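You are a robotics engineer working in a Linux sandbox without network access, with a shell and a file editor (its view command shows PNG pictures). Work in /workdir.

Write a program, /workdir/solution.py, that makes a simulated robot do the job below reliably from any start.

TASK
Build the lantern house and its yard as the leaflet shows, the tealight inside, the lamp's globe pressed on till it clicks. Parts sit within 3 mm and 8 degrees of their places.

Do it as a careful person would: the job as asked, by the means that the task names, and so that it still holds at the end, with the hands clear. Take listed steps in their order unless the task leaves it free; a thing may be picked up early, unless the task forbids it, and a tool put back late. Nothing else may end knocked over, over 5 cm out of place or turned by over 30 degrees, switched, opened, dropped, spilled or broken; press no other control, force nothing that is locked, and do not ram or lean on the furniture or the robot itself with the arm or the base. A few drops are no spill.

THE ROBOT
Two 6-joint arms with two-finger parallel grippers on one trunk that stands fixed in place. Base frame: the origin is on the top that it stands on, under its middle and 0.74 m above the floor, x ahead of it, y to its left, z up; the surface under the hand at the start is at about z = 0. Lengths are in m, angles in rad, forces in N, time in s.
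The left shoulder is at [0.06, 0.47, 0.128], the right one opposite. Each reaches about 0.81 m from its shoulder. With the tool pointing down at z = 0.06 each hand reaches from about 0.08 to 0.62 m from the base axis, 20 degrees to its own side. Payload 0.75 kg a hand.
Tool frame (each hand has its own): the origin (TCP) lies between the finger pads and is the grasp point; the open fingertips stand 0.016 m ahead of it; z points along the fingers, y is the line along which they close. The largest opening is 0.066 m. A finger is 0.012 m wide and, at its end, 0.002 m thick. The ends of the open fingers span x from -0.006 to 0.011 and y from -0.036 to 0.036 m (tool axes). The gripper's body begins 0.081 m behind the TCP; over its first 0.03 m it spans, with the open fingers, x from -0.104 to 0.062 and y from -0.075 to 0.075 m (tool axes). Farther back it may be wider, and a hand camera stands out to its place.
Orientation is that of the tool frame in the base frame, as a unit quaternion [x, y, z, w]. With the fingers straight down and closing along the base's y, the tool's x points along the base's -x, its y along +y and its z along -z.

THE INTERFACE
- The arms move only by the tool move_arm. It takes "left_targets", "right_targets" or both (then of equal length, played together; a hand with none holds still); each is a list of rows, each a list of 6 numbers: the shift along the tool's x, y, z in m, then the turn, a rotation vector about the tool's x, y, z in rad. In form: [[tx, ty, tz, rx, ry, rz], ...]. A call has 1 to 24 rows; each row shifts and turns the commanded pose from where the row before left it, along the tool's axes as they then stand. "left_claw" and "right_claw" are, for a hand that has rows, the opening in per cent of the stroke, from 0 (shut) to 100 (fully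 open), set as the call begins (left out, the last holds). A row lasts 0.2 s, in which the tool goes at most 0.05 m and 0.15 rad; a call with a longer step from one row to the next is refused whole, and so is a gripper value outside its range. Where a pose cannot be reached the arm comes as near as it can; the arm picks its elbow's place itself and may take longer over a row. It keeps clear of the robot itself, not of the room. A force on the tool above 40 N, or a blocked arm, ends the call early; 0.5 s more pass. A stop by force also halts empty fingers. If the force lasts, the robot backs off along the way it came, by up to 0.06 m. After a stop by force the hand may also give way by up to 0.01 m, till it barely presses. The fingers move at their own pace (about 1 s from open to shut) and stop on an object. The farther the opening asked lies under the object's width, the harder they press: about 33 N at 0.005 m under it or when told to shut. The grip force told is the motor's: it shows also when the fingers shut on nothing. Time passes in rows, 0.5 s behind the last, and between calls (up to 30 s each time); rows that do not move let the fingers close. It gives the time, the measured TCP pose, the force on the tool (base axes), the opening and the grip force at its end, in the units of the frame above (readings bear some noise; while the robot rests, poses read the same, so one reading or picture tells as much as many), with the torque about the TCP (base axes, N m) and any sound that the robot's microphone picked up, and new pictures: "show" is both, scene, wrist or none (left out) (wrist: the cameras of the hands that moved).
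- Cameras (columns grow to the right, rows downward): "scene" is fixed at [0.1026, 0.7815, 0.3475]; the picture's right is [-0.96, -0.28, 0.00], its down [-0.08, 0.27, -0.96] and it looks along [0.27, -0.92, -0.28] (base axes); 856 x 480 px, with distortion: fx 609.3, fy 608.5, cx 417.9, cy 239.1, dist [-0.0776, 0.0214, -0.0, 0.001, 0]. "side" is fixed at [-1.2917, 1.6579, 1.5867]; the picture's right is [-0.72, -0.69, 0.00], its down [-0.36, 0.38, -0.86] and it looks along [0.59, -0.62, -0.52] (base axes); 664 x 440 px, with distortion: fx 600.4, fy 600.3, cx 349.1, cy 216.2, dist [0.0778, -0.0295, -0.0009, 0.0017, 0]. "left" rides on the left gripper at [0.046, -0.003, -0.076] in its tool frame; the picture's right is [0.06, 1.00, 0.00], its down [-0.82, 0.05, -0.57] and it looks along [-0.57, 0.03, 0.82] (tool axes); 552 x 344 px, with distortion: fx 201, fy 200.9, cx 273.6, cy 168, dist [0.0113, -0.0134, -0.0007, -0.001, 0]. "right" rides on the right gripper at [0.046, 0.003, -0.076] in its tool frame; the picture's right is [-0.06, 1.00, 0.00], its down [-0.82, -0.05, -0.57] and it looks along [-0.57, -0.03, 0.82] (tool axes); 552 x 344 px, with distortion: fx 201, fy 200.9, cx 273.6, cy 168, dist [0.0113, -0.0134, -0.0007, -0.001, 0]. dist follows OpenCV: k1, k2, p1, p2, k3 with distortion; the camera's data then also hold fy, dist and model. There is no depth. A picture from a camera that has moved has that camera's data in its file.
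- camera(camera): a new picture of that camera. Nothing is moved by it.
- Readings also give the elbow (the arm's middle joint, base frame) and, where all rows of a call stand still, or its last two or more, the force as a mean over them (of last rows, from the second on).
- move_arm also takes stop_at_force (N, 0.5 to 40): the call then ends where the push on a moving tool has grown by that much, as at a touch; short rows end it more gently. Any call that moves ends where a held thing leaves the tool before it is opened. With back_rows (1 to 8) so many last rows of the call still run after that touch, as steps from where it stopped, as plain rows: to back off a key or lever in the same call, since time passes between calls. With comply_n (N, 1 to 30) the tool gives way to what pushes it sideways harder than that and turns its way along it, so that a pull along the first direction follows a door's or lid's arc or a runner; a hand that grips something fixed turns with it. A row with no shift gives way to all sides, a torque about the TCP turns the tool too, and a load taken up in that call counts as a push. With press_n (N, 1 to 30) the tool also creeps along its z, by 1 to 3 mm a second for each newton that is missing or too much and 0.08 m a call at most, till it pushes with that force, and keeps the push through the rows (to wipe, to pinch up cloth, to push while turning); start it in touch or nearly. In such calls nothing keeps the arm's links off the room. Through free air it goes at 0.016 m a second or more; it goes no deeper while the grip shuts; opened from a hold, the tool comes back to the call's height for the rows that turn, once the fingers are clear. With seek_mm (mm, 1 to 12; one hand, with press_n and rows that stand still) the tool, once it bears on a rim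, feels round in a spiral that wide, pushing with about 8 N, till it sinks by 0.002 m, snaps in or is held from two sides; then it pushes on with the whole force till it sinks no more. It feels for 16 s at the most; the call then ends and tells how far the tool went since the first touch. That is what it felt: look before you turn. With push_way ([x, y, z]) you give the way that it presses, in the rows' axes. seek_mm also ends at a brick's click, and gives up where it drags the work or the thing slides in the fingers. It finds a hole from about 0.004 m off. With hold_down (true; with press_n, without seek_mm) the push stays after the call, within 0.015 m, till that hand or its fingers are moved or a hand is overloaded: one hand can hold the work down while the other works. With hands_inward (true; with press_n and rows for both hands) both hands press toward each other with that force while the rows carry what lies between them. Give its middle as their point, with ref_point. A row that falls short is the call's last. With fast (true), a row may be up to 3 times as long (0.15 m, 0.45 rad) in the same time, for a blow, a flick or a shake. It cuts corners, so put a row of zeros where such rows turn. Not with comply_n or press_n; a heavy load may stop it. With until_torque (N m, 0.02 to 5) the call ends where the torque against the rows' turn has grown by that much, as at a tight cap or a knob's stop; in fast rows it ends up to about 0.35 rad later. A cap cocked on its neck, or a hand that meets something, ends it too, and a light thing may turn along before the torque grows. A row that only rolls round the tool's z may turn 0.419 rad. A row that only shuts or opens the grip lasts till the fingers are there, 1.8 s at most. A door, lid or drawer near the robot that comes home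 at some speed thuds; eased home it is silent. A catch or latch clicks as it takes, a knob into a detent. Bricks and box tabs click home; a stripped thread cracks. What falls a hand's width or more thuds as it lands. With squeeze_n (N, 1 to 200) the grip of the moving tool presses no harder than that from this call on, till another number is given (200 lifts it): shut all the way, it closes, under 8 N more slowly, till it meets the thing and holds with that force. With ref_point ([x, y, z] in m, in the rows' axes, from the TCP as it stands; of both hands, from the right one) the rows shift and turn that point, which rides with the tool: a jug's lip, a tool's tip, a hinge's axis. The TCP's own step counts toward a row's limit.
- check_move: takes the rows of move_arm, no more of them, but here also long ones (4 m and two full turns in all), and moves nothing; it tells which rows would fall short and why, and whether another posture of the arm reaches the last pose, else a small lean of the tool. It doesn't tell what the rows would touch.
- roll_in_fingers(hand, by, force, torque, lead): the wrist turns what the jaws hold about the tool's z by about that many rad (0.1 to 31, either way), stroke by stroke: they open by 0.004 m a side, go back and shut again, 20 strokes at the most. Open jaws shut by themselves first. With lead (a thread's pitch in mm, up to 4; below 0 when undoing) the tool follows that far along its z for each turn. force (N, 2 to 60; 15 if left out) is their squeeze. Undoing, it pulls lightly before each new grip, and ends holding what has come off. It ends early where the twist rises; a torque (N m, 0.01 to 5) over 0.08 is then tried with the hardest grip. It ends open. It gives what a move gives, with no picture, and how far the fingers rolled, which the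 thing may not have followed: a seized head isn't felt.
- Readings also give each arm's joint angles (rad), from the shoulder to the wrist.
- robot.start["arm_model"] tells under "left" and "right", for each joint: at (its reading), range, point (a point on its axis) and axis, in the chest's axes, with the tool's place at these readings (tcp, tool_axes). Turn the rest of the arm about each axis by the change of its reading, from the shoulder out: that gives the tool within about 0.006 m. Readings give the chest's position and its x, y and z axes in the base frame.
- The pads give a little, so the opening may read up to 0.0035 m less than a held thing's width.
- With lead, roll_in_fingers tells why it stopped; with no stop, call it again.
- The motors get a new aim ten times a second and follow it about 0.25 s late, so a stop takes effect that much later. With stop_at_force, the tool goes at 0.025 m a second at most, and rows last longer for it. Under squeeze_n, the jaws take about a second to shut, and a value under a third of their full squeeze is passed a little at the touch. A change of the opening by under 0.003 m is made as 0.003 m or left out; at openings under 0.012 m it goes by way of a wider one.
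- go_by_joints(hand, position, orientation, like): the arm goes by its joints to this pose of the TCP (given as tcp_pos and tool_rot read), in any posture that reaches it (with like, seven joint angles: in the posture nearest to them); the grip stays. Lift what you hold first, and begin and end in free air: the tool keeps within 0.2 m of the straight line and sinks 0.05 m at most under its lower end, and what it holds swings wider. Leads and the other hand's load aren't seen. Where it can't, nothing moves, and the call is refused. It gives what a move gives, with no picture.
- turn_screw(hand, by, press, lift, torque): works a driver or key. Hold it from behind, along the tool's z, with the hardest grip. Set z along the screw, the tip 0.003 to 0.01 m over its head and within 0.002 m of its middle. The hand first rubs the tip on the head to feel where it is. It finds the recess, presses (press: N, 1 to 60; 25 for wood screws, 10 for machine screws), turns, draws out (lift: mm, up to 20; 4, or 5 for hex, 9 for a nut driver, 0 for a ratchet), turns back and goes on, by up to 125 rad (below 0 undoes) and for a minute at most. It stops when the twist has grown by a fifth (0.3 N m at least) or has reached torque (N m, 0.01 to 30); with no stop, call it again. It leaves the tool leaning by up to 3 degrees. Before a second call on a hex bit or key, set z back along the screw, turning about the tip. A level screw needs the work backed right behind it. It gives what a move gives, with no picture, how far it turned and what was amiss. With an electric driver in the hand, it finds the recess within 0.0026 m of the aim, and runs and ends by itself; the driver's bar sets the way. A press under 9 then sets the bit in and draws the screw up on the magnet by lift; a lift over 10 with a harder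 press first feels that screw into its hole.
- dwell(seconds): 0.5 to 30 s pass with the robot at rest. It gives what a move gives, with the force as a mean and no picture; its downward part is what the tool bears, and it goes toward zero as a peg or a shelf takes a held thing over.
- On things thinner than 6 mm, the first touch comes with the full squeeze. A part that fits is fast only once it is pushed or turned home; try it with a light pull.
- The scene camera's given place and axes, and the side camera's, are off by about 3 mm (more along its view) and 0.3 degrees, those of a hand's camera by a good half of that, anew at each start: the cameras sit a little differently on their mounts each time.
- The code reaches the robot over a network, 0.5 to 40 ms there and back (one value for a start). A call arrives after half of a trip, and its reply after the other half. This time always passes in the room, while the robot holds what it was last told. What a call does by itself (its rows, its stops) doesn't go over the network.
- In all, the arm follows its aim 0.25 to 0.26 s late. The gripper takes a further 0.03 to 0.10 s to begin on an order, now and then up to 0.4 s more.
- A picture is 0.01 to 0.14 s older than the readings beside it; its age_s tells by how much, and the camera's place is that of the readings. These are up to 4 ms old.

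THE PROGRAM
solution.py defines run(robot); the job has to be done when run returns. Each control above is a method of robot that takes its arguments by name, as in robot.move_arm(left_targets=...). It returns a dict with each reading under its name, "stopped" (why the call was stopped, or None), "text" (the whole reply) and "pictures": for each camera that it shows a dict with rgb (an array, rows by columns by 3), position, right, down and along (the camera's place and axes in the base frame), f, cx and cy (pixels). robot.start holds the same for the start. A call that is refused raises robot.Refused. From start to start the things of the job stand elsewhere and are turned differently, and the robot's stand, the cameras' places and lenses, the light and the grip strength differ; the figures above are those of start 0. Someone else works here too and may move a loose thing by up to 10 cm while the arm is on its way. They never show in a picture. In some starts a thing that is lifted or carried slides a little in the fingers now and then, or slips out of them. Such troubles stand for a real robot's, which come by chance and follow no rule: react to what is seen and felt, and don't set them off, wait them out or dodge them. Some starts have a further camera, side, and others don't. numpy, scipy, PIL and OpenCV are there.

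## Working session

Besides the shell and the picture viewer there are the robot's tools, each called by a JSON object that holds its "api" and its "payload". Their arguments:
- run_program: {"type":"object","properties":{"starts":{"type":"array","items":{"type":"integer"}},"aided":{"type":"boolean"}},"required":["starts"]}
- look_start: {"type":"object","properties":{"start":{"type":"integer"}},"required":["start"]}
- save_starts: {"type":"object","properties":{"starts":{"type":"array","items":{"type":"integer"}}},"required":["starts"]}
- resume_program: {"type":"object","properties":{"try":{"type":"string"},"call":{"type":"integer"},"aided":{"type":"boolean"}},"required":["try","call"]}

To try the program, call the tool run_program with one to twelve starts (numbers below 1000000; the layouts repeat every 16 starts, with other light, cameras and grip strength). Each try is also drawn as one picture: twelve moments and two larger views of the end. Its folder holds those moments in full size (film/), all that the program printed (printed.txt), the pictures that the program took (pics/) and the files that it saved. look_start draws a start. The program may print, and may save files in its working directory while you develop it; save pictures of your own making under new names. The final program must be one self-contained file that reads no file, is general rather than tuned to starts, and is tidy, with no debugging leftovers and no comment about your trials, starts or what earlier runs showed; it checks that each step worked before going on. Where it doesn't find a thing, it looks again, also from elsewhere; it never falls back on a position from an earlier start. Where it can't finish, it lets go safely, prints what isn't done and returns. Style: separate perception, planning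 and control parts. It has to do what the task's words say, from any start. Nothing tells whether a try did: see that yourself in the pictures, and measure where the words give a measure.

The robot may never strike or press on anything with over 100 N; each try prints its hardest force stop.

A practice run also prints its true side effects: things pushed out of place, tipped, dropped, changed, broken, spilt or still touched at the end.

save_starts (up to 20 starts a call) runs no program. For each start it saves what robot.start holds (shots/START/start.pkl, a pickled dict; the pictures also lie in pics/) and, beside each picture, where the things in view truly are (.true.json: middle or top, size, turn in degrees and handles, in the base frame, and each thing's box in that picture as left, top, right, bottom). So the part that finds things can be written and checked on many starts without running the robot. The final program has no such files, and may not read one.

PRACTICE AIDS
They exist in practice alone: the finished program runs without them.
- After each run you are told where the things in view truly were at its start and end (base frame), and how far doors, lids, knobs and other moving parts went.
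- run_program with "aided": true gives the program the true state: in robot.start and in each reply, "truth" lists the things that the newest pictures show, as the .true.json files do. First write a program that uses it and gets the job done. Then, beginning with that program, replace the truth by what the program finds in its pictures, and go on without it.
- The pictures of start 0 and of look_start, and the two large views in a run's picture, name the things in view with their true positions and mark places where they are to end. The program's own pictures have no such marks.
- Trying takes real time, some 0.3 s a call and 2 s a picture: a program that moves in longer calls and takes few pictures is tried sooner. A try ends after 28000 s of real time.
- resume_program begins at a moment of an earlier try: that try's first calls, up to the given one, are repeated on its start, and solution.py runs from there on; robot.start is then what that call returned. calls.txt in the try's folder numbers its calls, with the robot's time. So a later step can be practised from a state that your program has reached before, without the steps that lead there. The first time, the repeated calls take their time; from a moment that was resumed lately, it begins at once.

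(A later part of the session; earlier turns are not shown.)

```bash
cd /workdir; cat dev/p5_world.py
```

```text
from p4_kinematics import *
#--
# =====================================================================================
# Perception: what is known about the hands and the parts
# =====================================================================================

SIDES = ("left", "right")
EYE = np.eye(4)
PLATE_PLAY = spread_of((0.6, 0.6, 0.1), (0.04, 0.04, 0.25))


class Kind:
    """A kind of part: its shape, which stands on its origin, and the turns that leave it looking the same."""

    def __init__(self, solids, turns=2):
        self.shape, self.flat, self.round = Shape(solids, 1.0), turns == 2, turns > 2
        self.turns = np.array([turn(Z, 360 * k / turns) for k in range(turns)])
        self.box = np.array([self.shape.boxes[:, 0].min(0) + 0.1, self.shape.boxes[:, 1].max(0) - 0.1])
        self.middle, self.radius = self.box.mean(0), np.linalg.norm(self.box[1] - self.box[0]) / 2
        points, self.foot = self.shape.points, self.box[0] * Z
        self.points = points[np.unique(np.round(points / 4), axis=0, return_index=True)[1]]
        corners = np.concatenate([solid.quads.reshape(-1, 3) for solid in solids])
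        corners = corners[np.unique(np.round(corners, 1), axis=0, return_index=True)[1]]
        self.rim = np.concatenate([corners[ConvexHull(corners).vertices], self.points[::1 + len(self.points) // 150]])
        self.top = 1e3 - min(self.shape.cast(np.array([x, 0, 1e3]), -Z[None] + 1e-9)[0][0] for x in (0, 4.2))
        self.skin = None

    def nearest(self, place, like):
        """Of the poses that look the same as this one, that which is nearest to another."""
        r = (inverse(place) @ like)[:3, :3]
        angle = np.degrees(np.arctan2(r[1, 0] - r[0, 1], r[0, 0] + r[1, 1]))
        step = 360 / len(self.turns)
        return place @ turn(Z, angle if self.round else step * np.round(angle / step))


ROUND = 24
TEALIGHT = Kind(tealight_solids(), ROUND)
DOOR_WALL = Kind(wall_solids(73, ()))
BACK_WALL = Kind(wall_solids(73, (-14, 14)))
SHORT_WALL = Kind(wall_solids(57, (0,)))
TABBED_FIR = Kind(tabbed_fir_solids())
POINTED_FIR = Kind(pointed_fir_solids())
FENCE = Kind(fence_solids())
LAMP = Kind(lamp_solids(), ROUND)
GLOBE = Kind(globe_solids(), ROUND)
ROOF = Kind(roof_solids(), 1)
CHIMNEY = Kind(chimney_solids(), ROUND)


class Part:
    """One part: where the leaflet wants it, on which other part it sits, and where it is, if that is known."""

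    def __init__(self, name, kind, wanted, place=None, seat=None, after=()):
        self.name, self.kind, self.wanted, self.place, self.seat = name, kind, wanted, place, seat
        self.after = [*after, seat] if seat else after
        self.hand, self.in_hand, self.width = None, None, None
        self.last_seen, self.doubted_at = None, None
        self.measured, self.placed = place is not None, False

    @property
    def pose(self):
        return self.hand.tool @ self.in_hand if self.hand else self.place

    @property
    def middle(self):
        return self.last_seen if self.pose is None else apply(self.pose, self.kind.middle)

    @property
    def goal(self):
        """Its place on the part that bears it, as that one really stands."""
        if not (self.seat and self.seat.placed):
            return self.wanted
        return self.seat.kind.nearest(self.seat.place, self.seat.wanted) @ inverse(self.seat.wanted) @ self.wanted

    def offset(self):
        """Its shift and turn from its goal."""
        return to_vector(inverse(self.kind.nearest(self.goal, self.pose)) @ self.pose)

    def beyond(self, place):
        """How far its foot is from where this pose has it."""
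        return apply(self.pose, self.kind.foot) - apply(place, self.kind.foot)

    def error(self):
        """How many millimetres it is beside and above its place in the leaflet, and how many degrees off."""
        off = to_vector(inverse(self.wanted) @ self.kind.nearest(self.pose, self.wanted))
        return np.array([np.hypot(*off[:2]), abs(off[2]), np.degrees(np.linalg.norm(off[3:]))])

    def lose(self, guess=None):
        self.last_seen = self.middle
        self.hand, self.place, self.measured, self.placed = None, guess, False, False


def leaflet():
    """The parts in the order in which they go in, with their places in the kit's holders."""
    def at(x, y, z, yaw=90):
        return shift(x, y, z) @ turn(Z, yaw)

    sunk = PLATE_TOP - SLOT_DEPTH
    tealight = Part("tealight", TEALIGHT, at(HOUSE_X, 0, PLATE_TOP))
    walls = [Part(f"wall {i + 1}", kind, at(HOUSE_X + x, y, PLATE_TOP, yaw), at(-158 + 68 * i, 320, MAT_TOP), after=[tealight])
             for i, (kind, x, y, yaw) in enumerate(((DOOR_WALL, -32, 0, 90), (BACK_WALL, 32, 0, 90),
                                                    (SHORT_WALL, 0, -40, 0), (SHORT_WALL, 0, 40, 0)))]
    tabbed = [Part(f"tabbed fir half {i + 1}", TABBED_FIR, at(x, y, sunk - 1), at(-88 + 68 * i, -215, MAT_TOP))
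              for i, (x, y) in enumerate(FIR_SLOTS)]
    pointed = [Part(f"pointed fir half {i + 1}", POINTED_FIR, at(x, y, PLATE_TOP, 0), at(-88 + 68 * i, -320, MAT_TOP), tabbed[i])
               for i, (x, y) in enumerate(FIR_SLOTS)]
    fences = [Part(f"fence {i + 1}", FENCE, at(x, y, sunk, yaw), at(-22 - 68 * i, 210, HOLDER_TOP - SLOT_DEPTH))
              for i, (x, y, yaw) in enumerate(FENCE_SLOTS)]
    lamp = Part("lamp post", LAMP, at(*LAMP_HOLE, sunk), at(-168, -260, HOLDER_TOP - SLOT_DEPTH))
    globe = Part("globe", GLOBE, lamp.wanted @ shift(z=74.7 + GLOBE_FLAT), seat=lamp)
    roof = Part("roof", ROOF, at(HOUSE_X, 0, PLATE_TOP + WALL_HEIGHT - 7, -90), after=walls)
    chimney = Part("chimney", CHIMNEY, roof.wanted @ shift(34, 0, 53.2), seat=roof)
    return [tealight, *walls, *tabbed, *pointed, *fences, lamp, globe, roof, chimney]


def opposite(side):
    return SIDES[side == "left"]


def read_pose(reply, side):
    return pose(np.array(reply[side + "_tcp_pos"]) * 1000, Rotation.from_quat(reply[side + "_tool_rot"]).as_matrix())


def finger_scene(prefix, tool, opening):
    return {f"{prefix} {name} {side}": (shapes[side], tool @ shift(y=side * opening / 2))
            for name, shapes in (("finger", FINGERS), ("knuckle", KNUCKLES)) for side in (1, -1)}


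def link_pose(start, end, across):
    along = unit(end - start)
    return pose(start, np.c_[np.cross(across, along), across, along])


class Hand:
    """What is known about one arm."""

    def __init__(self, start, side, base):
        self.side, self.chain = side, Chain(start, side)
        self.read(start)
        picture = Picture(start["pictures"][side])
        told = inverse(picture.told) @ self.reading
        fit = Fit([(picture, finger_scene("own", told, self.opening), told)], ["own finger 1", "own finger -1"],
                  spread_of(2, 0.2), blind=("arm",)).search().refine()
        self.calibration = Calibration(self.chain, base, inverse(told @ fit.motion))
        self.seen_at, self.residue = self.q, EYE

    def read(self, reply):
        self.reading = read_pose(reply, self.side)
        self.q = self.chain.solve(self.reading, 0)
        self.opening = reply[self.side + "_grip_width"] * 1000
        self.force = np.array(reply[self.side + "_wrist_force"], float)

    def holds(self, part):
        return self.opening > 0.5 * part.width

    def correction(self):
        """What the last picture showed beyond the calibration; it holds near that posture."""
        return from_vector(to_vector(self.residue) * np.exp(-np.sum((self.q - self.seen_at) ** 2) / 0.3))

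    @property
    def tool(self):
        return self.calibration.tool(self.q) @ self.correction()

    def solve(self, tool):
        return self.calibration.solve(tool @ inverse(self.correction()))

    def scene(self):
        _, points, axes = self.calibration.links(self.q)
        tool = self.tool
        return {**finger_scene(self.side, tool, self.opening), self.side + " hand": (HAND_BODY, tool),
                self.side + " base": (ARM_BASE, pose(points[1])),
                self.side + " upper arm": (LINK, link_pose(points[1], points[2], axes[1])),
                self.side + " forearm": (LINK, link_pose(points[2], points[4], axes[1]))}


class View:
    """A picture, and the pose of the kit's frame in its camera's."""

    def __init__(self, picture, frame, scene):
        self.picture, self.frame, self.others = picture, frame, scene

    def scene(self, **changes):
        return {name: (shape, self.frame @ place) for name, (shape, place) in {**self.others, **changes}.items()}

    @property
    def eye(self):
        return inverse(self.frame)[:3, 3]

    def shows(self, points, reach):
        """Which of these points lie in the picture, within reach and behind nothing that is known."""
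        seen = apply(self.frame, points)
        shown = self.picture.holds(seen, 12) & (np.linalg.norm(seen, axis=1) < reach)
        shown[shown] = cast(self.scene(), seen[shown, :2] / seen[shown, 2:])[0] > seen[shown, 2]
        return shown


class World:
    """The kit, the parts and the hands, in the kit's frame."""

    def __init__(self, start):
        self.parts = leaflet()
        self.hands, self.trunk = {}, None
        picture = Picture(start["pictures"]["scene"])
        self.scene_frame = inverse(picture.told) @ shift(400)
        for tries, blurs, spread in ((6000, (6, 4, 2.5, 1.5), spread_of((60, 60, 3), (0.4, 0.4, 4))),
                                     (1500, (3, 1.5, 1), spread_of(6, 0.7))):
            view = View(picture, self.scene_frame, self.scene())
            fit = Fit([(picture, view.scene(), view.frame)], list(view.others), spread).search(tries, blurs).refine()
            self.scene_frame = view.frame @ fit.motion
        self.match = fit.match
        base = inverse(self.scene_frame) @ inverse(picture.told)
        self.trunk = shift(*base[:2, 3]) @ turn(Z, np.degrees(np.arctan2(base[1, 0], base[0, 0])))
        self.hands = {side: Hand(start, side, self.trunk) for side in SIDES}

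    def read(self, reply):
        for hand in self.hands.values():
            hand.read(reply)

    def part(self, name):
        return next(part for part in self.parts if part.name == name)

    def scene(self):
        scene = {name: (shape, EYE) for name, shape in FIXTURES.items()}
        scene.update({part.name: (part.kind.shape, part.pose) for part in self.parts if part.pose is not None})
        for hand in self.hands.values():
            scene.update(hand.scene())
        if self.hands:
            scene["trunk"] = (TRUNK, self.trunk)
        return scene

    def view(self, camera, data):
        """Takes in a picture. A hand's camera finds its own pose from the kit, which calibrates that arm."""
        picture = Picture(data)
        if camera not in self.hands:
            view = View(picture, self.scene_frame, self.scene())
            fit = Fit([(picture, view.scene(), view.frame)], list(FIXTURES), spread_of(1, 0.1)).refine((3, 2))
            view.frame = self.scene_frame = view.frame @ fit.motion
            return view
        hand = self.hands[camera]
        expected, spread = hand.calibration.expect(hand.q)
        view = View(picture, inverse(expected), self.scene())
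        carried = [name for name in view.others if name.startswith(camera)]
        carried += [part.name for part in self.parts if part.hand is hand]
        blur = picture.f * np.sqrt(np.trace(spread[3:, 3:]) + np.trace(spread[:3, :3]) / 200 ** 2)
        fit = Fit([(picture, view.scene(), EYE)], list(FIXTURES), 4 * spread)
        if blur > 1.2:
            rough = Fit(fit.views, [name for name in view.others if name not in carried], 2 * spread)
            fit.motion = rough.search(*((4000, (6, 4, 2.5, 1.5, 1)) if blur > 6 else (600, (2.5, 1.5, 1)))).motion
        fit.refine((5, 3, 2) if blur > 1.2 else (3, 2))
        hand.seen_at, hand.residue = hand.q, EYE
        view.match, view.count, view.moved = fit.match, fit.count, to_vector(fit.motion)  #dbg
        if fit.match > 0.45 and fit.count > 40:
            found = expected @ inverse(fit.motion)
            hand.calibration.learn(hand.q, found, fit.spread)
            # The plate has some play between its cleats, and it is the plate that the parts have to meet.
            play = Fit([(picture, fit.scene(fit.views[0]), inverse(found))], ["plate"], PLATE_PLAY).refine((2.5, 2))
            view.moved = np.r_[to_vector(play.motion)[:2], play.count, 0, 0, to_vector(play.motion)[5]]  #dbg
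            found = inverse(play.motion) @ found
            hand.residue = inverse(hand.calibration.tool(hand.q)) @ found @ inverse(hand.calibration.mount)
        view.frame, view.others = inverse(hand.tool @ hand.calibration.mount), self.scene()
        return view


def fit_part(views, part, place, spread, pivot=None, search=False):
    """Fits a part's pose to some views. The spread is in the part's own axes, about the pivot."""
    centre = place @ pose(part.kind.middle if pivot is None else pivot)
    seen = [(view.picture, view.scene(**{part.name: (part.kind.shape, place)}), view.frame @ centre) for view in views]
    near, wide, far = (Fit(seen, [part.name], spread, gap=2.0) for _ in range(3))
    fits = [wide.refine((4, 2.5, 2))]
    if search and wide.match < 0.85:
        fits += [near.refine((2, 2)), far.search().refine((3, 2))]
    fit = max(fits, key=Fit.support)
    fit.pose = centre @ fit.motion @ inverse(centre) @ place
    note('fit', part.name, 'm', fit.match, 'n', fit.count, vec(to_vector(fit.motion)), 'sd', vec(np.sqrt(np.diag(fit.spread))))  #dbg
    return fit
```

```bash
cd /workdir; cat dev/p6_finding.py
```

```text
from p5_world import *
#--
# =====================================================================================
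# Perception: finding a part that may lie anywhere, by its colours
# =====================================================================================

STRIDE, LEAST_MATCH = 3, 0.45
BLIND = [MATERIAL[name] for name in ("unknown", "hand", "arm")]
SEARCH_AREA = np.array([(-450.0, -500.0), (118.0, 405.0)])
UPRIGHTS = np.array([turn(axis, angle)[:3, :3] for axis, angle in ((X, 0), (X, 180), (X, 90), (X, -90), (Y, 90), (Y, -90))])


def tones(rgb):
    """Brightness and two hues, in which a change of light is a shift."""
    logs = np.log(np.asarray(rgb, np.float32) + 6)
    return np.stack([logs.mean(-1), logs[..., 0] - logs[..., 1], logs[..., 2] - logs[..., 1]], -1)


def likeness(seen, tone):
    hue = 0.035 + 0.1 * np.abs(tone[1:]) + 0.04 * max(0, 4.6 - tone[0])
    off = (seen - tone.astype(np.float32)) / np.r_[0.3, hue].astype(np.float32)
    off[..., 0] = np.maximum(off[..., 0], -0.6 * off[..., 0])
    return (1 + np.einsum("...i,...i", off, off) / 8) ** -4


def even_ways(count):
    """Directions spread evenly over the sphere."""
    height, around = (np.arange(count) + 0.5) * 2 / count - 1, np.arange(count) * 2.399963
    return np.c_[np.sqrt(1 - height[:, None] ** 2) * np.c_[np.cos(around), np.sin(around)], height]


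class Skin:
    """Points all over a shape's surface, and the directions from which each is hidden."""

    def __init__(self, shape, count=260):
        quads, normals, materials = (np.concatenate([getattr(solid, name) for solid in shape.solids])
                                     for name in ("quads", "normals", "materials"))
        areas = np.linalg.norm(np.cross(quads[:, 2] - quads[:, 0], quads[:, 3] - quads[:, 1]), axis=1) / 2
        counts = np.ceil(areas / areas.sum() * count - 0.02).astype(int)
        face = np.repeat(np.arange(len(quads)), counts)
        u, v = (np.arange(len(face))[:, None] * k % 1 for k in (0.754878, 0.569840))
        a, b, c, d = quads[face].transpose(1, 0, 2)
        self.points = (1 - v) * (a + u * (b - a)) + v * (d + u * (c - d))
        stretch = np.linalg.norm(np.cross((1 - v) * (b - a) + v * (c - d), (1 - u) * (d - a) + u * (c - b)), axis=1)
        self.areas = areas[face] * stretch / np.maximum(np.bincount(face, stretch)[face], 1e-9)
        self.normals, self.materials = normals[face], materials[face]
        self.ways = even_ways(100)
        self.shown = np.array([shape.cast(eye, (self.points - eye) / 1e3)[0] > 1e3 - 0.01 for eye in 1e3 * self.ways])
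        self.shown |= (self.ways @ self.normals.T < 0.05) & self.shown.any(0)
        self.area = np.mean(self.shown * np.maximum(self.ways @ self.normals.T, 0) @ self.areas)
        self.centre = np.average(self.points, axis=0, weights=self.areas)
        shares = np.bincount(self.materials, self.areas * self.shown.mean(0))
        self.main = np.flatnonzero(shares > 0.2 * shares.sum())


class Evidence:
    """How much each pixel of a view speaks for a part's materials, against what else is known to be there."""

    def __init__(self, view, part):
        self.view, self.kind, picture = view, part.kind, view.picture
        if part.kind.skin is None:
            part.kind.skin = Skin(part.kind.shape)
        skin = part.kind.skin
        grid = np.mgrid[1:picture.height:STRIDE, 1:picture.width:STRIDE][::-1].transpose(1, 2, 0)
        self.flat = picture.flat(grid).reshape(grid.shape)
        scene = {name: item for name, item in view.scene().items() if name != part.name}
        depth, material = (a.reshape(grid.shape[:2]) for a in cast(scene, self.flat.reshape(-1, 2))[:2])
        self.depth = np.minimum(depth, 5000).astype(np.float32)
        seen = tones(cv2.GaussianBlur(picture.rgb, (0, 0), 0.7))
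        coarse, known = seen[1::STRIDE, 1::STRIDE], tones(PALETTE)
        basis = np.isin(material, [MATERIAL[name] for name in ("mat", "snow", "table")])
        if basis.any():
            seen -= np.median((coarse - known[material])[basis], axis=0)
        seen[(picture.rgb.max(2) > 246) & (picture.rgb.min(2) > 175)] = known[MATERIAL["snow"]]
        usual = 0
        for m in np.setdiff1d(material, BLIND):
            plenty = np.sum(material == m) > 1500
            tone = np.median(coarse[material == m], axis=0) if plenty else known[m]
            usual = np.maximum(usual, self._spread(material == m) * likeness(seen, tone))
        clear = 1 - self._spread(np.isin(material, BLIND))
        alike = {m: likeness(seen, known[m]) for m in np.unique(skin.materials)}
        main = np.max([alike[m] for m in skin.main], axis=0)
        self.promise = clear * (main - usual)
        self.layers = np.zeros((len(PALETTE), picture.height, picture.width), np.float32)
        for m, like in alike.items():
            telling = np.maximum(np.log((0.06 + like) / (0.06 + np.maximum(main, usual))), 0)
            self.layers[m] = clear * (np.log((0.06 + like) / (0.02 + usual)) + 2.5 * telling)

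    def _spread(self, mask):
        """A coarse mask, grown a little, at the picture's size."""
        grown = cv2.dilate(mask.astype(np.uint8), np.ones((3, 3), np.uint8))
        return grown.repeat(STRIDE, 0).repeat(STRIDE, 1)[:self.view.picture.height, :self.view.picture.width]

    def spots(self, count):
        """Where the view has most of the part's colours."""
        skin, picture = self.kind.skin, self.view.picture
        rays = np.dstack([self.flat, np.ones(self.depth.shape)]) @ self.view.frame[:3, :3]
        ground = self.view.eye + rays * self.depth[..., None]
        allowed = ((ground[..., :2] > SEARCH_AREA[0]) & (ground[..., :2] < SEARCH_AREA[1])).all(2) & (ground[..., 2] < 160)
        if not allowed.any():
            return []
        size = 0.5 * np.sqrt(skin.area) * picture.f / np.median(self.depth[allowed])
        merit = cv2.GaussianBlur(np.maximum(self.promise, -0.1), (0, 0), 0.7 * size)[1::STRIDE, 1::STRIDE] * allowed
        out = []
        while len(out) < count and merit.max() > 0.08:
            at = np.unravel_index(merit.argmax(), merit.shape)
            out.append(ground[at] + unit(self.view.eye - ground[at]) * min(10, self.kind.radius / 3))
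            merit[np.linalg.norm(ground - ground[at], axis=2) < 1.3 * self.kind.radius] = 0
        return out

    def scores(self, poses):
        """For each pose, the evidence that the part's outline covers, for each of its usual area."""
        skin, picture = self.kind.skin, self.view.picture
        places = self.view.frame @ poses
        ways = unit(np.linalg.inv(places)[:, :3, 3] - self.kind.middle)
        weights = skin.shown[(ways @ skin.ways.T).argmax(1)] * np.maximum(ways @ skin.normals.T, 0) * skin.areas
        rows, columns = np.nonzero(weights)
        points = placed_points(places, skin.points)[rows, columns]
        flat = np.clip(points[:, :2] / np.maximum(points[:, 2:], 1), -picture.extent, picture.extent)
        u, v = (picture.pixels(flat) + 0.5).astype(int).T
        inside = (u >= 0) & (u < picture.width - 2) & (v >= 0) & (v < picture.height - 2)
        u, v = u * inside, v * inside
        inside &= points[:, 2] < self.depth[v // STRIDE, u // STRIDE] + 10
        values = self.layers[skin.materials[columns], v, u] * inside * weights[rows, columns]
        return np.bincount(rows, values, len(poses)) / skin.area


def merits(evidences, poses):
    """How well these poses explain the views; lying low and standing upright count in a pose's favour."""
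    heights = placed_points(poses, evidences[0].kind.skin.centre[None])[:, 0, 2]
    scores = np.mean([evidence.scores(poses) for evidence in evidences], axis=0)
    return scores - 0.015 * (heights - MAT_TOP) + 0.1 * np.maximum(poses[:, 2, 2], 0) ** 20


def search_pose(evidences, spot, room, rng, count=1600):
    """The pose in which a part that rests near a spot best explains the views."""
    kind = evidences[0].kind

    def rested(rotations, middles):
        poses = np.tile(EYE, (len(middles), 1, 1))
        poses[:, :3, :3], poses[:, :3, 3] = rotations, middles - rotations @ kind.middle
        points = placed_points(poses, kind.rim)
        poses[:, 2, 3] += (room.heights_at(points) - points[..., 2]).max(1)
        return poses, merits(evidences, poses)

    rotations = about(2, rng.uniform(0, 2 * np.pi, count)) @ UPRIGHTS[rng.integers(6, size=count)]
    rotations[::3] = Rotation.from_quat(rng.normal(size=(count, 4))).as_matrix()[::3]
    poses, values = rested(rotations, spot + rng.normal(size=(count, 3)) * 0.3 * kind.radius)
    lying = (poses[:, 2, :3] @ UPRIGHTS[:, 2].T).argmax(1)
    poses = poses[np.concatenate([np.argsort(-values + 100 * (lying != k))[:4] for k in range(6)])]
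    for stage, scale in enumerate(np.geomspace(0.45, 0.03, 14)):
        shape = (len(poses), 24, 1)
        sizes = scale * rng.random(shape) * (np.arange(24) > 0)[:, None]
        twists = rng.normal(size=(*shape[:2], 3)) * sizes * np.where(rng.random(shape) < 0.5, Z, 1.5)
        twists[:, -2:, 2] += np.pi
        twists[:, 1:7] = rng.normal(size=(len(poses), 6, 3)) * 1.5
        rotations = Rotation.from_rotvec(twists.reshape(-1, 3)).as_matrix() @ poses[:, :3, :3].repeat(24, 0)
        middles = placed_points(poses, kind.middle[None]) + rng.normal(size=twists.shape) * sizes * kind.radius / 2
        poses, values = rested(rotations, middles.reshape(-1, 3))
        best = values.reshape(-1, 24).argmax(1) + 24 * np.arange(shape[0])
        poses = poses[best[np.argsort(-values[best])][:max(6, 24 - 2 * stage)]]
    return poses[0]


def turned_to_hole(views, part, place):
    """The globe's pose with its hole where the views show one, and whether they do."""
    centre, ways, darkness = place[:3, 3], even_ways(1500), np.zeros(1500)
    for view in views:
        points = apply(view.frame, centre + GLOBE_FLAT * ways)
        flat, others = points[:, :2] / points[:, 2:], {name: item for name, item in view.scene().items() if name != part.name}
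        shown = (ways @ unit(view.eye - centre) > 0.3) & (cast(others, flat)[0] > points[:, 2]) & view.picture.holds(points)
        if shown.any():
            seen = view.picture.sample(tones(cv2.GaussianBlur(view.picture.rgb, (0, 0), 0.8)), flat)
            seen -= np.median(seen[shown], axis=0)
            darkness += shown * (seen[:, 2] < -0.1) * np.maximum(-0.45 - seen[:, 0], 0)
    gathered = (ways @ ways.T > 0.93) @ darkness
    note('darkness', gathered.max(), darkness.sum())  #dbg
    if gathered.max() < 3:
        return place, False
    hole = (darkness * (ways @ ways[gathered.argmax()] > 0.85)) @ ways
    return pose(centre, Rotation.align_vectors([hole], [-place[:3, 2]])[0].as_matrix() @ place[:3, :3]), True


def resting_spread(place, slide, spin, lift, tilt):
    """The spread, in a part's own axes, of a part that may have slid and spun on what it rests on."""
    axes = adjoint(pose(rotation=place[:3, :3].T))
    return axes @ spread_of((slide, slide, lift), (tilt, tilt, spin)) @ axes.T


def levelled(kind, place, room):
    """The pose set level on the even surface that bears it, if it is nearly so, or None."""
    axis = np.abs(place[2, :3]).argmax()
    up, middle = place[:3, axis] * np.sign(place[2, axis]), pose(apply(place, kind.middle))
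    if angle_between(up, Z) > 8 or axis != (1 if kind.flat else 2):
        return None
    level = middle @ pose(rotation=Rotation.align_vectors([Z], [up])[0].as_matrix()) @ inverse(middle) @ place
    points = apply(level, kind.rim)
    foot = points[points[:, 2] < points[:, 2].min() + 0.5]
    heights = room.heights_at(foot)
    drop = foot[:, 2].min() - heights.max()
    return shift(z=-drop) @ level if abs(drop) < 2.5 and np.mean(heights > heights.max() - 0.5) > 0.7 else None


def fit_resting(views, part, place, room, spread, search=False):
    """Fits a part that rests in the room, held level where it stands on an even surface."""
    fit = fit_part(views, part, place, resting_spread(place, *spread), search=search)
    level = None if part.kind is GLOBE else levelled(part.kind, fit.pose, room)
    if level is None:
        return fit
    even = fit_part(views, part, level, resting_spread(level, 1, 2, 0.2, 0.2))
    return even if even.match > 0.85 * fit.match else fit


def find_part(views, part, room, rng, guess=None):
    """The best fit of a part that rests near a guessed pose or anywhere in the last of these views, or None."""
    evidences = [Evidence(view, part) for view in views]
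    fits = []
    for spot in evidences[-1].spots(3) if guess is None else [apply(guess, part.kind.middle)]:
        places = [search_pose(evidences, spot, room, rng)]
        places += [places[0] @ turn(Z, 180)] if part.kind is ROOF else []
        places += [] if guess is None else [guess]
        if part.kind is GLOBE:
            places = [turned_to_hole(views, part, place)[0] for place in places]
        for place in places:
            fit = fit_resting(views, part, place, room, (2, 5, 0.7, 4))
            fit.merit = merits(evidences, fit.pose[None])[0] * (0.3 + fit.match)
            fits += [fit] if fit.match > LEAST_MATCH and fit.merit > 0.3 and fit.count > 10 else []
        if fits and fits[-1].match > 0.8 and fits[-1].merit > 2:
            break
    return max(fits, key=lambda fit: fit.merit, default=None)
```

```bash
cd /workdir; cat dev/p7_planning.py
```

```text
from p6_finding import *
#--
# =====================================================================================
# Planning: free room, routes and viewpoints
# =====================================================================================

CELL = 2.0
MAP_ORIGIN, MAP_SIZE = np.array([-560.0, -660.0]), (420, 660)
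MARGINS = (26.0, 18.0, 12.0, 8.0, 5.0, 3.0, 1.0, 0.0)
ELBOW_REACH_Y = 525.0


class Trouble(Exception):
    """A step that did not work out."""


def heights_of(shape, place):
    """The cells of the map that a shape covers, and its height over each."""
    corners = apply(place, np.concatenate([solid.quads.reshape(-1, 3) for solid in shape.solids]))
    low, high = (np.clip((edge[:2] - MAP_ORIGIN) / CELL + pad, 0, MAP_SIZE).astype(int)
                 for edge, pad in ((corners.min(0), 0), (corners.max(0), 2)))
    cells = np.s_[low[0]:high[0], low[1]:high[1]]
    grid = np.mgrid[cells].transpose(1, 2, 0) * CELL + MAP_ORIGIN
    above = np.array([*corners.mean(0)[:2], 1e5])
    rays = (np.c_[grid.reshape(-1, 2), np.zeros(grid[..., 0].size)] - above) / above[2]
    depth = shape.cast(apply(inverse(place), above), rays @ place[:3, :3])[0]
    return cells, np.maximum(above[2] - depth, 0).reshape(grid.shape[:2])


def surface_points(corners, spacing):
    """Points on the surface of a solid given by the four corners of each of its two ends."""
    a = np.array(corners, float)[:, (0, 1, 3, 2)].reshape(2, 2, 2, 3)
    steps = [np.linspace(0, 1, 2 + int(np.linalg.norm(np.diff(a, axis=k), axis=-1).mean() / spacing)) for k in range(3)]
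    grid = np.stack(np.meshgrid(*steps), -1).reshape(-1, 3)
    u, v, w = (np.c_[1 - t, t] for t in grid[((grid == 0) | (grid == 1)).any(1)].T)
    return np.einsum("ni,nj,nk,ijkx->nx", u, v, w, a)


def block_points(x, y, length, width, low, high, spacing):
    return surface_points([[(*p, z) for p in rectangle(x, y, length, width)] for z in (low, high)], spacing)


FINGER_POINTS = np.concatenate([surface_points([finger_section(FINGERTIP), finger_section(-8)], 4),
                                surface_points([finger_section(-8), finger_section(-43)], 7),
                                block_points(0, 16.5, 52, 23, -73, -43, 11)])
BODY_POINTS = np.concatenate([block_points(*size, 16) for size in HAND_BLOCKS])
FINGER_BALLS = np.array([(3, 1, 11, 7), (2, 3, 1, 10), (1, 7, -13, 15), (0, 12, -32, 23), (0, 16, -57, 29)], float)
BODY_BALLS = np.array([(0, -55, -85, 31), (0, -19, -85, 33), (0, 19, -85, 33), (0, 55, -85, 31), (46, 0, -91, 24),
                       (-82, 0, -109, 36), (-40, 0, -114, 26), (0, 0, -122, 38), (0, 0, -162, 38)], float)


def finger_points(opening):
    finger = FINGER_POINTS + (0, opening / 2, 0)
    return np.concatenate([finger, finger * (1, -1, 1)])


def hand_balls(opening):
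    finger = FINGER_BALLS + (0, opening / 2, 0, 0)
    return np.concatenate([finger, finger * (1, -1, 1, 1), BODY_BALLS])


def gap_between(a, b):
    """The least gap between two sets of balls, (..., n, 4) and (..., m, 4)."""
    apart = a[..., :, None, :3] - b[..., None, :, :3]
    return (np.sqrt(np.einsum("...i,...i", apart, apart)) - a[..., :, None, 3] - b[..., None, :, 3]).min((-2, -1))


def chunks(items, size):
    return [items[first:first + size] for first in range(0, len(items), size)]


def with_radius(points, radius):
    return np.concatenate([points, np.broadcast_to(radius, points.shape[:-1])[..., None]], -1)


class Room:
    """The heights of all that stands on the table, grown by several margins and at least up to a floor."""

    def __init__(self, heights, floor):
        self.heights, heights = heights, np.maximum(heights, floor)
        self.grown = [cv2.dilate(heights, np.ones((2 * int(np.ceil(m / CELL)) + 1,) * 2, np.uint8)).ravel() + m
                      for m in MARGINS]

    @staticmethod
    def cells(points):
        i, j = (np.clip((points[..., k] - MAP_ORIGIN[k]) / CELL + 0.5, 0, MAP_SIZE[k] - 1).astype(np.int32) for k in (0, 1))
        return i * MAP_SIZE[1] + j

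    def heights_at(self, points):
        return self.heights.ravel()[self.cells(points)]

    def clearance(self, points):
        """The widest margin that all points of each set, (sets, n, 3), keep."""
        cells, z = self.cells(points).ravel(), points[..., 2].ravel()
        out, within = np.full(len(points), MARGINS[0]), np.arange(len(z))
        for grown, less in zip(self.grown, (*MARGINS[1:], -1)):
            within = within[z[within] < grown[cells[within]]]
            out[within // points.shape[1]] = less
        return out


class Mover:
    """One arm as the planner sees it: its opening and load, and the room and the other arm to keep clear of."""

    def __init__(self, hand, room, opening, load=None, other=None):
        self.hand, self.room, self.other = hand, room, other
        self.points, self.balls = np.concatenate([finger_points(opening), BODY_POINTS]), hand_balls(opening)
        if load is not None:
            kind, in_hand = load
            self.points = np.concatenate([self.points, apply(in_hand, kind.points)])
            self.balls = np.concatenate([[(*apply(in_hand, kind.middle), kind.radius)], self.balls])

    def bodies(self, q):
        """The tool's poses, and balls that cover the hand and the arm."""
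        tool, joints, _ = self.hand.calibration.links(q)
        share = np.linspace(0, 1, 7)[:, None]
        shoulder, elbow, wrist = (joints[..., k, None, :] for k in (1, 2, 4))
        links = np.concatenate([with_radius(shoulder + share * (elbow - shoulder), np.r_[75, [48] * 6]),
                                with_radius(elbow + share[1:] * (wrist - elbow), 36)], -2)
        return tool, with_radius(placed_points(tool, self.balls[:, :3]), self.balls[:, 3]), links

    def ease(self, q):
        """How far, in radians, each posture is from the joints' ends and the arm's singular postures."""
        chain = self.hand.chain
        room = np.minimum(q - chain.limits[:, 0], chain.limits[:, 1] - q).min(-1) - 0.08
        room = np.minimum(room, np.minimum(q[..., 2] - chain.straight - 0.3, q[..., 4] - 0.25))
        elbow = self.hand.calibration.links(q)[1][..., 2, :]
        return np.minimum(room, np.minimum((ELBOW_REACH_Y - np.abs(elbow[..., 1])) / 100, q[..., 1] + 0.55))

    def clearance(self, q):
        """The least gap to anything, for an array of postures."""
        tool, hand, links = self.bodies(q)
        gap = self.room.clearance(placed_points(tool, self.points))
        gap = np.minimum(gap, self.room.clearance(links[:, 8:, :3] - (0, 0, 36)))
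        gap = np.minimum(gap, gap_between(hand[:, :-2], links[:, :-2]) + 10)
        return gap if self.other is None else np.minimum(gap, self.apart(q))

    def apart(self, q):
        """The gap to the other arm, less a margin."""
        return gap_between(np.concatenate(self.bodies(q)[1:], -2), self.other) - 10

    def in_sight(self, eyes, target, free=12.0):
        """From which of these places a point is hidden neither by the room nor by the other arm."""
        line = target + np.linspace(0, 1, 80)[:, None] ** 1.5 * (eyes[:, None] - target)
        hidden = line[..., 2] < self.room.heights_at(line)
        if self.other is not None:
            balls = self.other[np.linalg.norm(self.other[:, :3] - target, axis=1) > self.other[:, 3]]
            hidden |= (np.linalg.norm(line[:, :, None] - balls[:, :3], axis=3) < 0.8 * balls[:, 3]).any(2)
        return ~(hidden & (np.linalg.norm(line - target, axis=2) > free)).any(1)

    def travel(self, a, b):
        """About how many millimetres the hand goes between postures."""
        return np.linalg.norm((b - a) * (450, 450, 350, 170, 200, 110), axis=-1)

    def backed_off(self, tool, way, least=15):
        """The tool's pose as far back along a way as it takes to be clear, and can be reached."""
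        tools = np.array([pose(-back * way) @ tool for back in range(least, least + 100, 5)])
        q = self.hand.solve(tools)
        reached = np.logical_and.accumulate((self.ease(q) > 0) | (np.arange(len(q)) == 0))
        return tools[np.minimum(self.clearance(q[reached]), 12).argmax()]

    def route(self, start, goal, rng):
        """Postures that lead from one to the other, in straight lines of the joints, or None."""
        ends = np.array([start, goal])
        end_gaps, end_ease = self.clearance(ends), min(0, self.ease(ends).min())
        known = {}

        def free(i, j):
            if (i, j) not in known:
                line = np.linspace(nodes[i], nodes[j], 2 + int(self.travel(nodes[i], nodes[j]) / 14))
                away = np.maximum(self.travel(line[:, None], ends) - 15 - 5 * np.clip(end_gaps, 3, 12), 0)
                needed = np.minimum((end_gaps - 0.1 + 0.12 * away).min(1), 17.9)
                known[i, j] = self.ease(line).min() >= end_ease - 0.05 and (self.clearance(line) >= needed).all()
            return known[i, j]

        nodes = ends
        if end_gaps[1] < 0 or self.ease(goal) < -0.13:
            return None
        if free(0, 1):
            return [goal]
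        between = start + rng.choice([0, 0.5, 1], (600, 1)) * (goal - start)
        tools = self.hand.calibration.tool(between + rng.normal(size=(600, 6)) * rng.uniform(0, 0.3, (600, 1)))
        tools[:, :3, 3] += rng.normal(size=(600, 3)) * (25, 25, 0) + rng.uniform(20, 150, (600, 1)) * Z
        tools[:, :3, 3] += rng.uniform(0, 0.3, (600, 1)) * (self.bodies(start)[2][0, :3] - tools[:, :3, 3]) * (1, 1, 0)
        lifted = [end - (0, angle, 0, 0, 0, 0) for end in ends for angle in (0.06, 0.1, 0.15, 0.22, 0.3)]
        vias = np.concatenate([lifted, self.hand.calibration.solve(tools)])
        vias = vias[self.ease(vias) > 0]
        nodes = np.concatenate([ends, vias[self.clearance(vias) >= 18][:120]])
        out, home = self.travel(start, nodes), self.travel(nodes, goal)
        lengths = (out[:, None] + self.travel(nodes[:, None], nodes) + home + 60 * (1 - np.eye(len(nodes))))[2:, 2:]
        for k in np.argsort(lengths, axis=None)[:4000]:
            i, j = np.add(np.unravel_index(k, lengths.shape), 2)
            if free(0, i) and free(j, 1) and (i == j or free(i, j)):
                return [*nodes[[i] if i == j else [i, j]], goal]
            if len(known) > 500:
                break
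        return None


class Planner:
    def __init__(self, world):
        self.world, self.rng = world, np.random.default_rng(0)
        x, y = np.mgrid[:MAP_SIZE[0], :MAP_SIZE[1]] * CELL + MAP_ORIGIN[:, None, None]
        easel = np.where((x > 124) & (np.abs(y) < 430), np.minimum(6 + 1.7 * (x - 124), 340), 0)
        cloths = np.where((y > 408) & (x > -170) | (y < -408) & (x > np.maximum(-165, -112 + 0.6 * (y + 408))), 70, 0)
        self.ground = np.maximum(easel, cloths).astype(np.float32)
        bases = [(ARM_BASE, world.trunk @ pose(hand.chain.shoulder)) for hand in world.hands.values()]
        for shape, place in [(shape, EYE) for shape in FIXTURES.values()] + bases + [(TRUNK, world.trunk)]:
            cells, heights = heights_of(shape, place)
            self.ground[cells] = np.maximum(self.ground[cells], heights)
        self.covers, self.rooms = {}, {}

    def room(self, without=()):
        """The room as it stands, but for what is held and the given parts."""
        parts = [part for part in self.world.parts if part.place is not None and not part.hand and part not in without]
        floor = 80 if any(part.kind is ROOF and part.pose is None for part in self.world.parts) else 0
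        keys = (*((part.name, part.place.round(1).tobytes()) for part in parts), floor)
        if keys not in self.rooms:
            heights = self.ground.copy()
            for part, key in zip(parts, keys):
                if key not in self.covers:
                    self.covers[key] = heights_of(part.kind.shape, part.place)
                cells, cover = self.covers[key]
                heights[cells] = np.maximum(heights[cells], cover)
            self.rooms = {**dict(list(self.rooms.items())[-3:]), keys: Room(heights, floor)}
        return self.rooms[keys]

    def mover(self, side, opening=None, without=(), alone=False):
        """An arm with what it holds now."""
        hand = self.world.hands[side]
        load = next(((part.kind, part.in_hand) for part in self.world.parts if part.hand is hand), None)
        mover = Mover(hand, self.room(without), hand.opening if opening is None else opening, load)
        if not alone:
            other = self.mover(opposite(side), without=without, alone=True)
            mover.other = np.concatenate(other.bodies(other.hand.q)[1:])
        return mover

    def viewpoints(self, mover, targets, cost, nearest=110.0, count=12000):
        """Postures, best first, from which a hand's camera sees some points beyond its fingers.

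        cost(ways, distances) rates the directions from the points to the camera.
        """
        rng, calibration, targets = self.rng, mover.hand.calibration, np.reshape(targets, (-1, 3))
        ways = unit(rng.normal(size=(count, 3)))
        ways[:, 2] = np.abs(ways[:, 2])
        distance = nearest + 300 * rng.random(count) ** 2
        spot = unit(np.c_[rng.uniform(-0.4, 0.4, count), rng.uniform(-0.52, -0.33, count), np.ones(count)])
        across = unit(np.cross(ways, rng.normal(size=(count, 3))))
        right = unit(np.cross(Y, spot))
        cameras = np.tile(EYE, (count, 1, 1))
        cameras[:, :3, :3] = (np.stack([across, np.cross(-ways, across), -ways], 2)
                              @ np.stack([right, np.cross(spot, right), spot], 1))
        cameras[:, :3, 3] = targets.mean(0) + ways * distance[:, None]
        q = calibration.solve(cameras @ inverse(calibration.mount))
        index = np.flatnonzero(mover.ease(q) > 0.05)
        index = index[np.argsort(cost(ways[index], distance[index]) + mover.travel(mover.hand.q, q[index]) / 800)]
        for chunk in chunks(index, 150):
            for target in targets:
                chunk = chunk[mover.in_sight(cameras[chunk, :3, 3], target)]
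            if len(chunk):
                yield from q[chunk[mover.clearance(q[chunk]) >= 18]]
```

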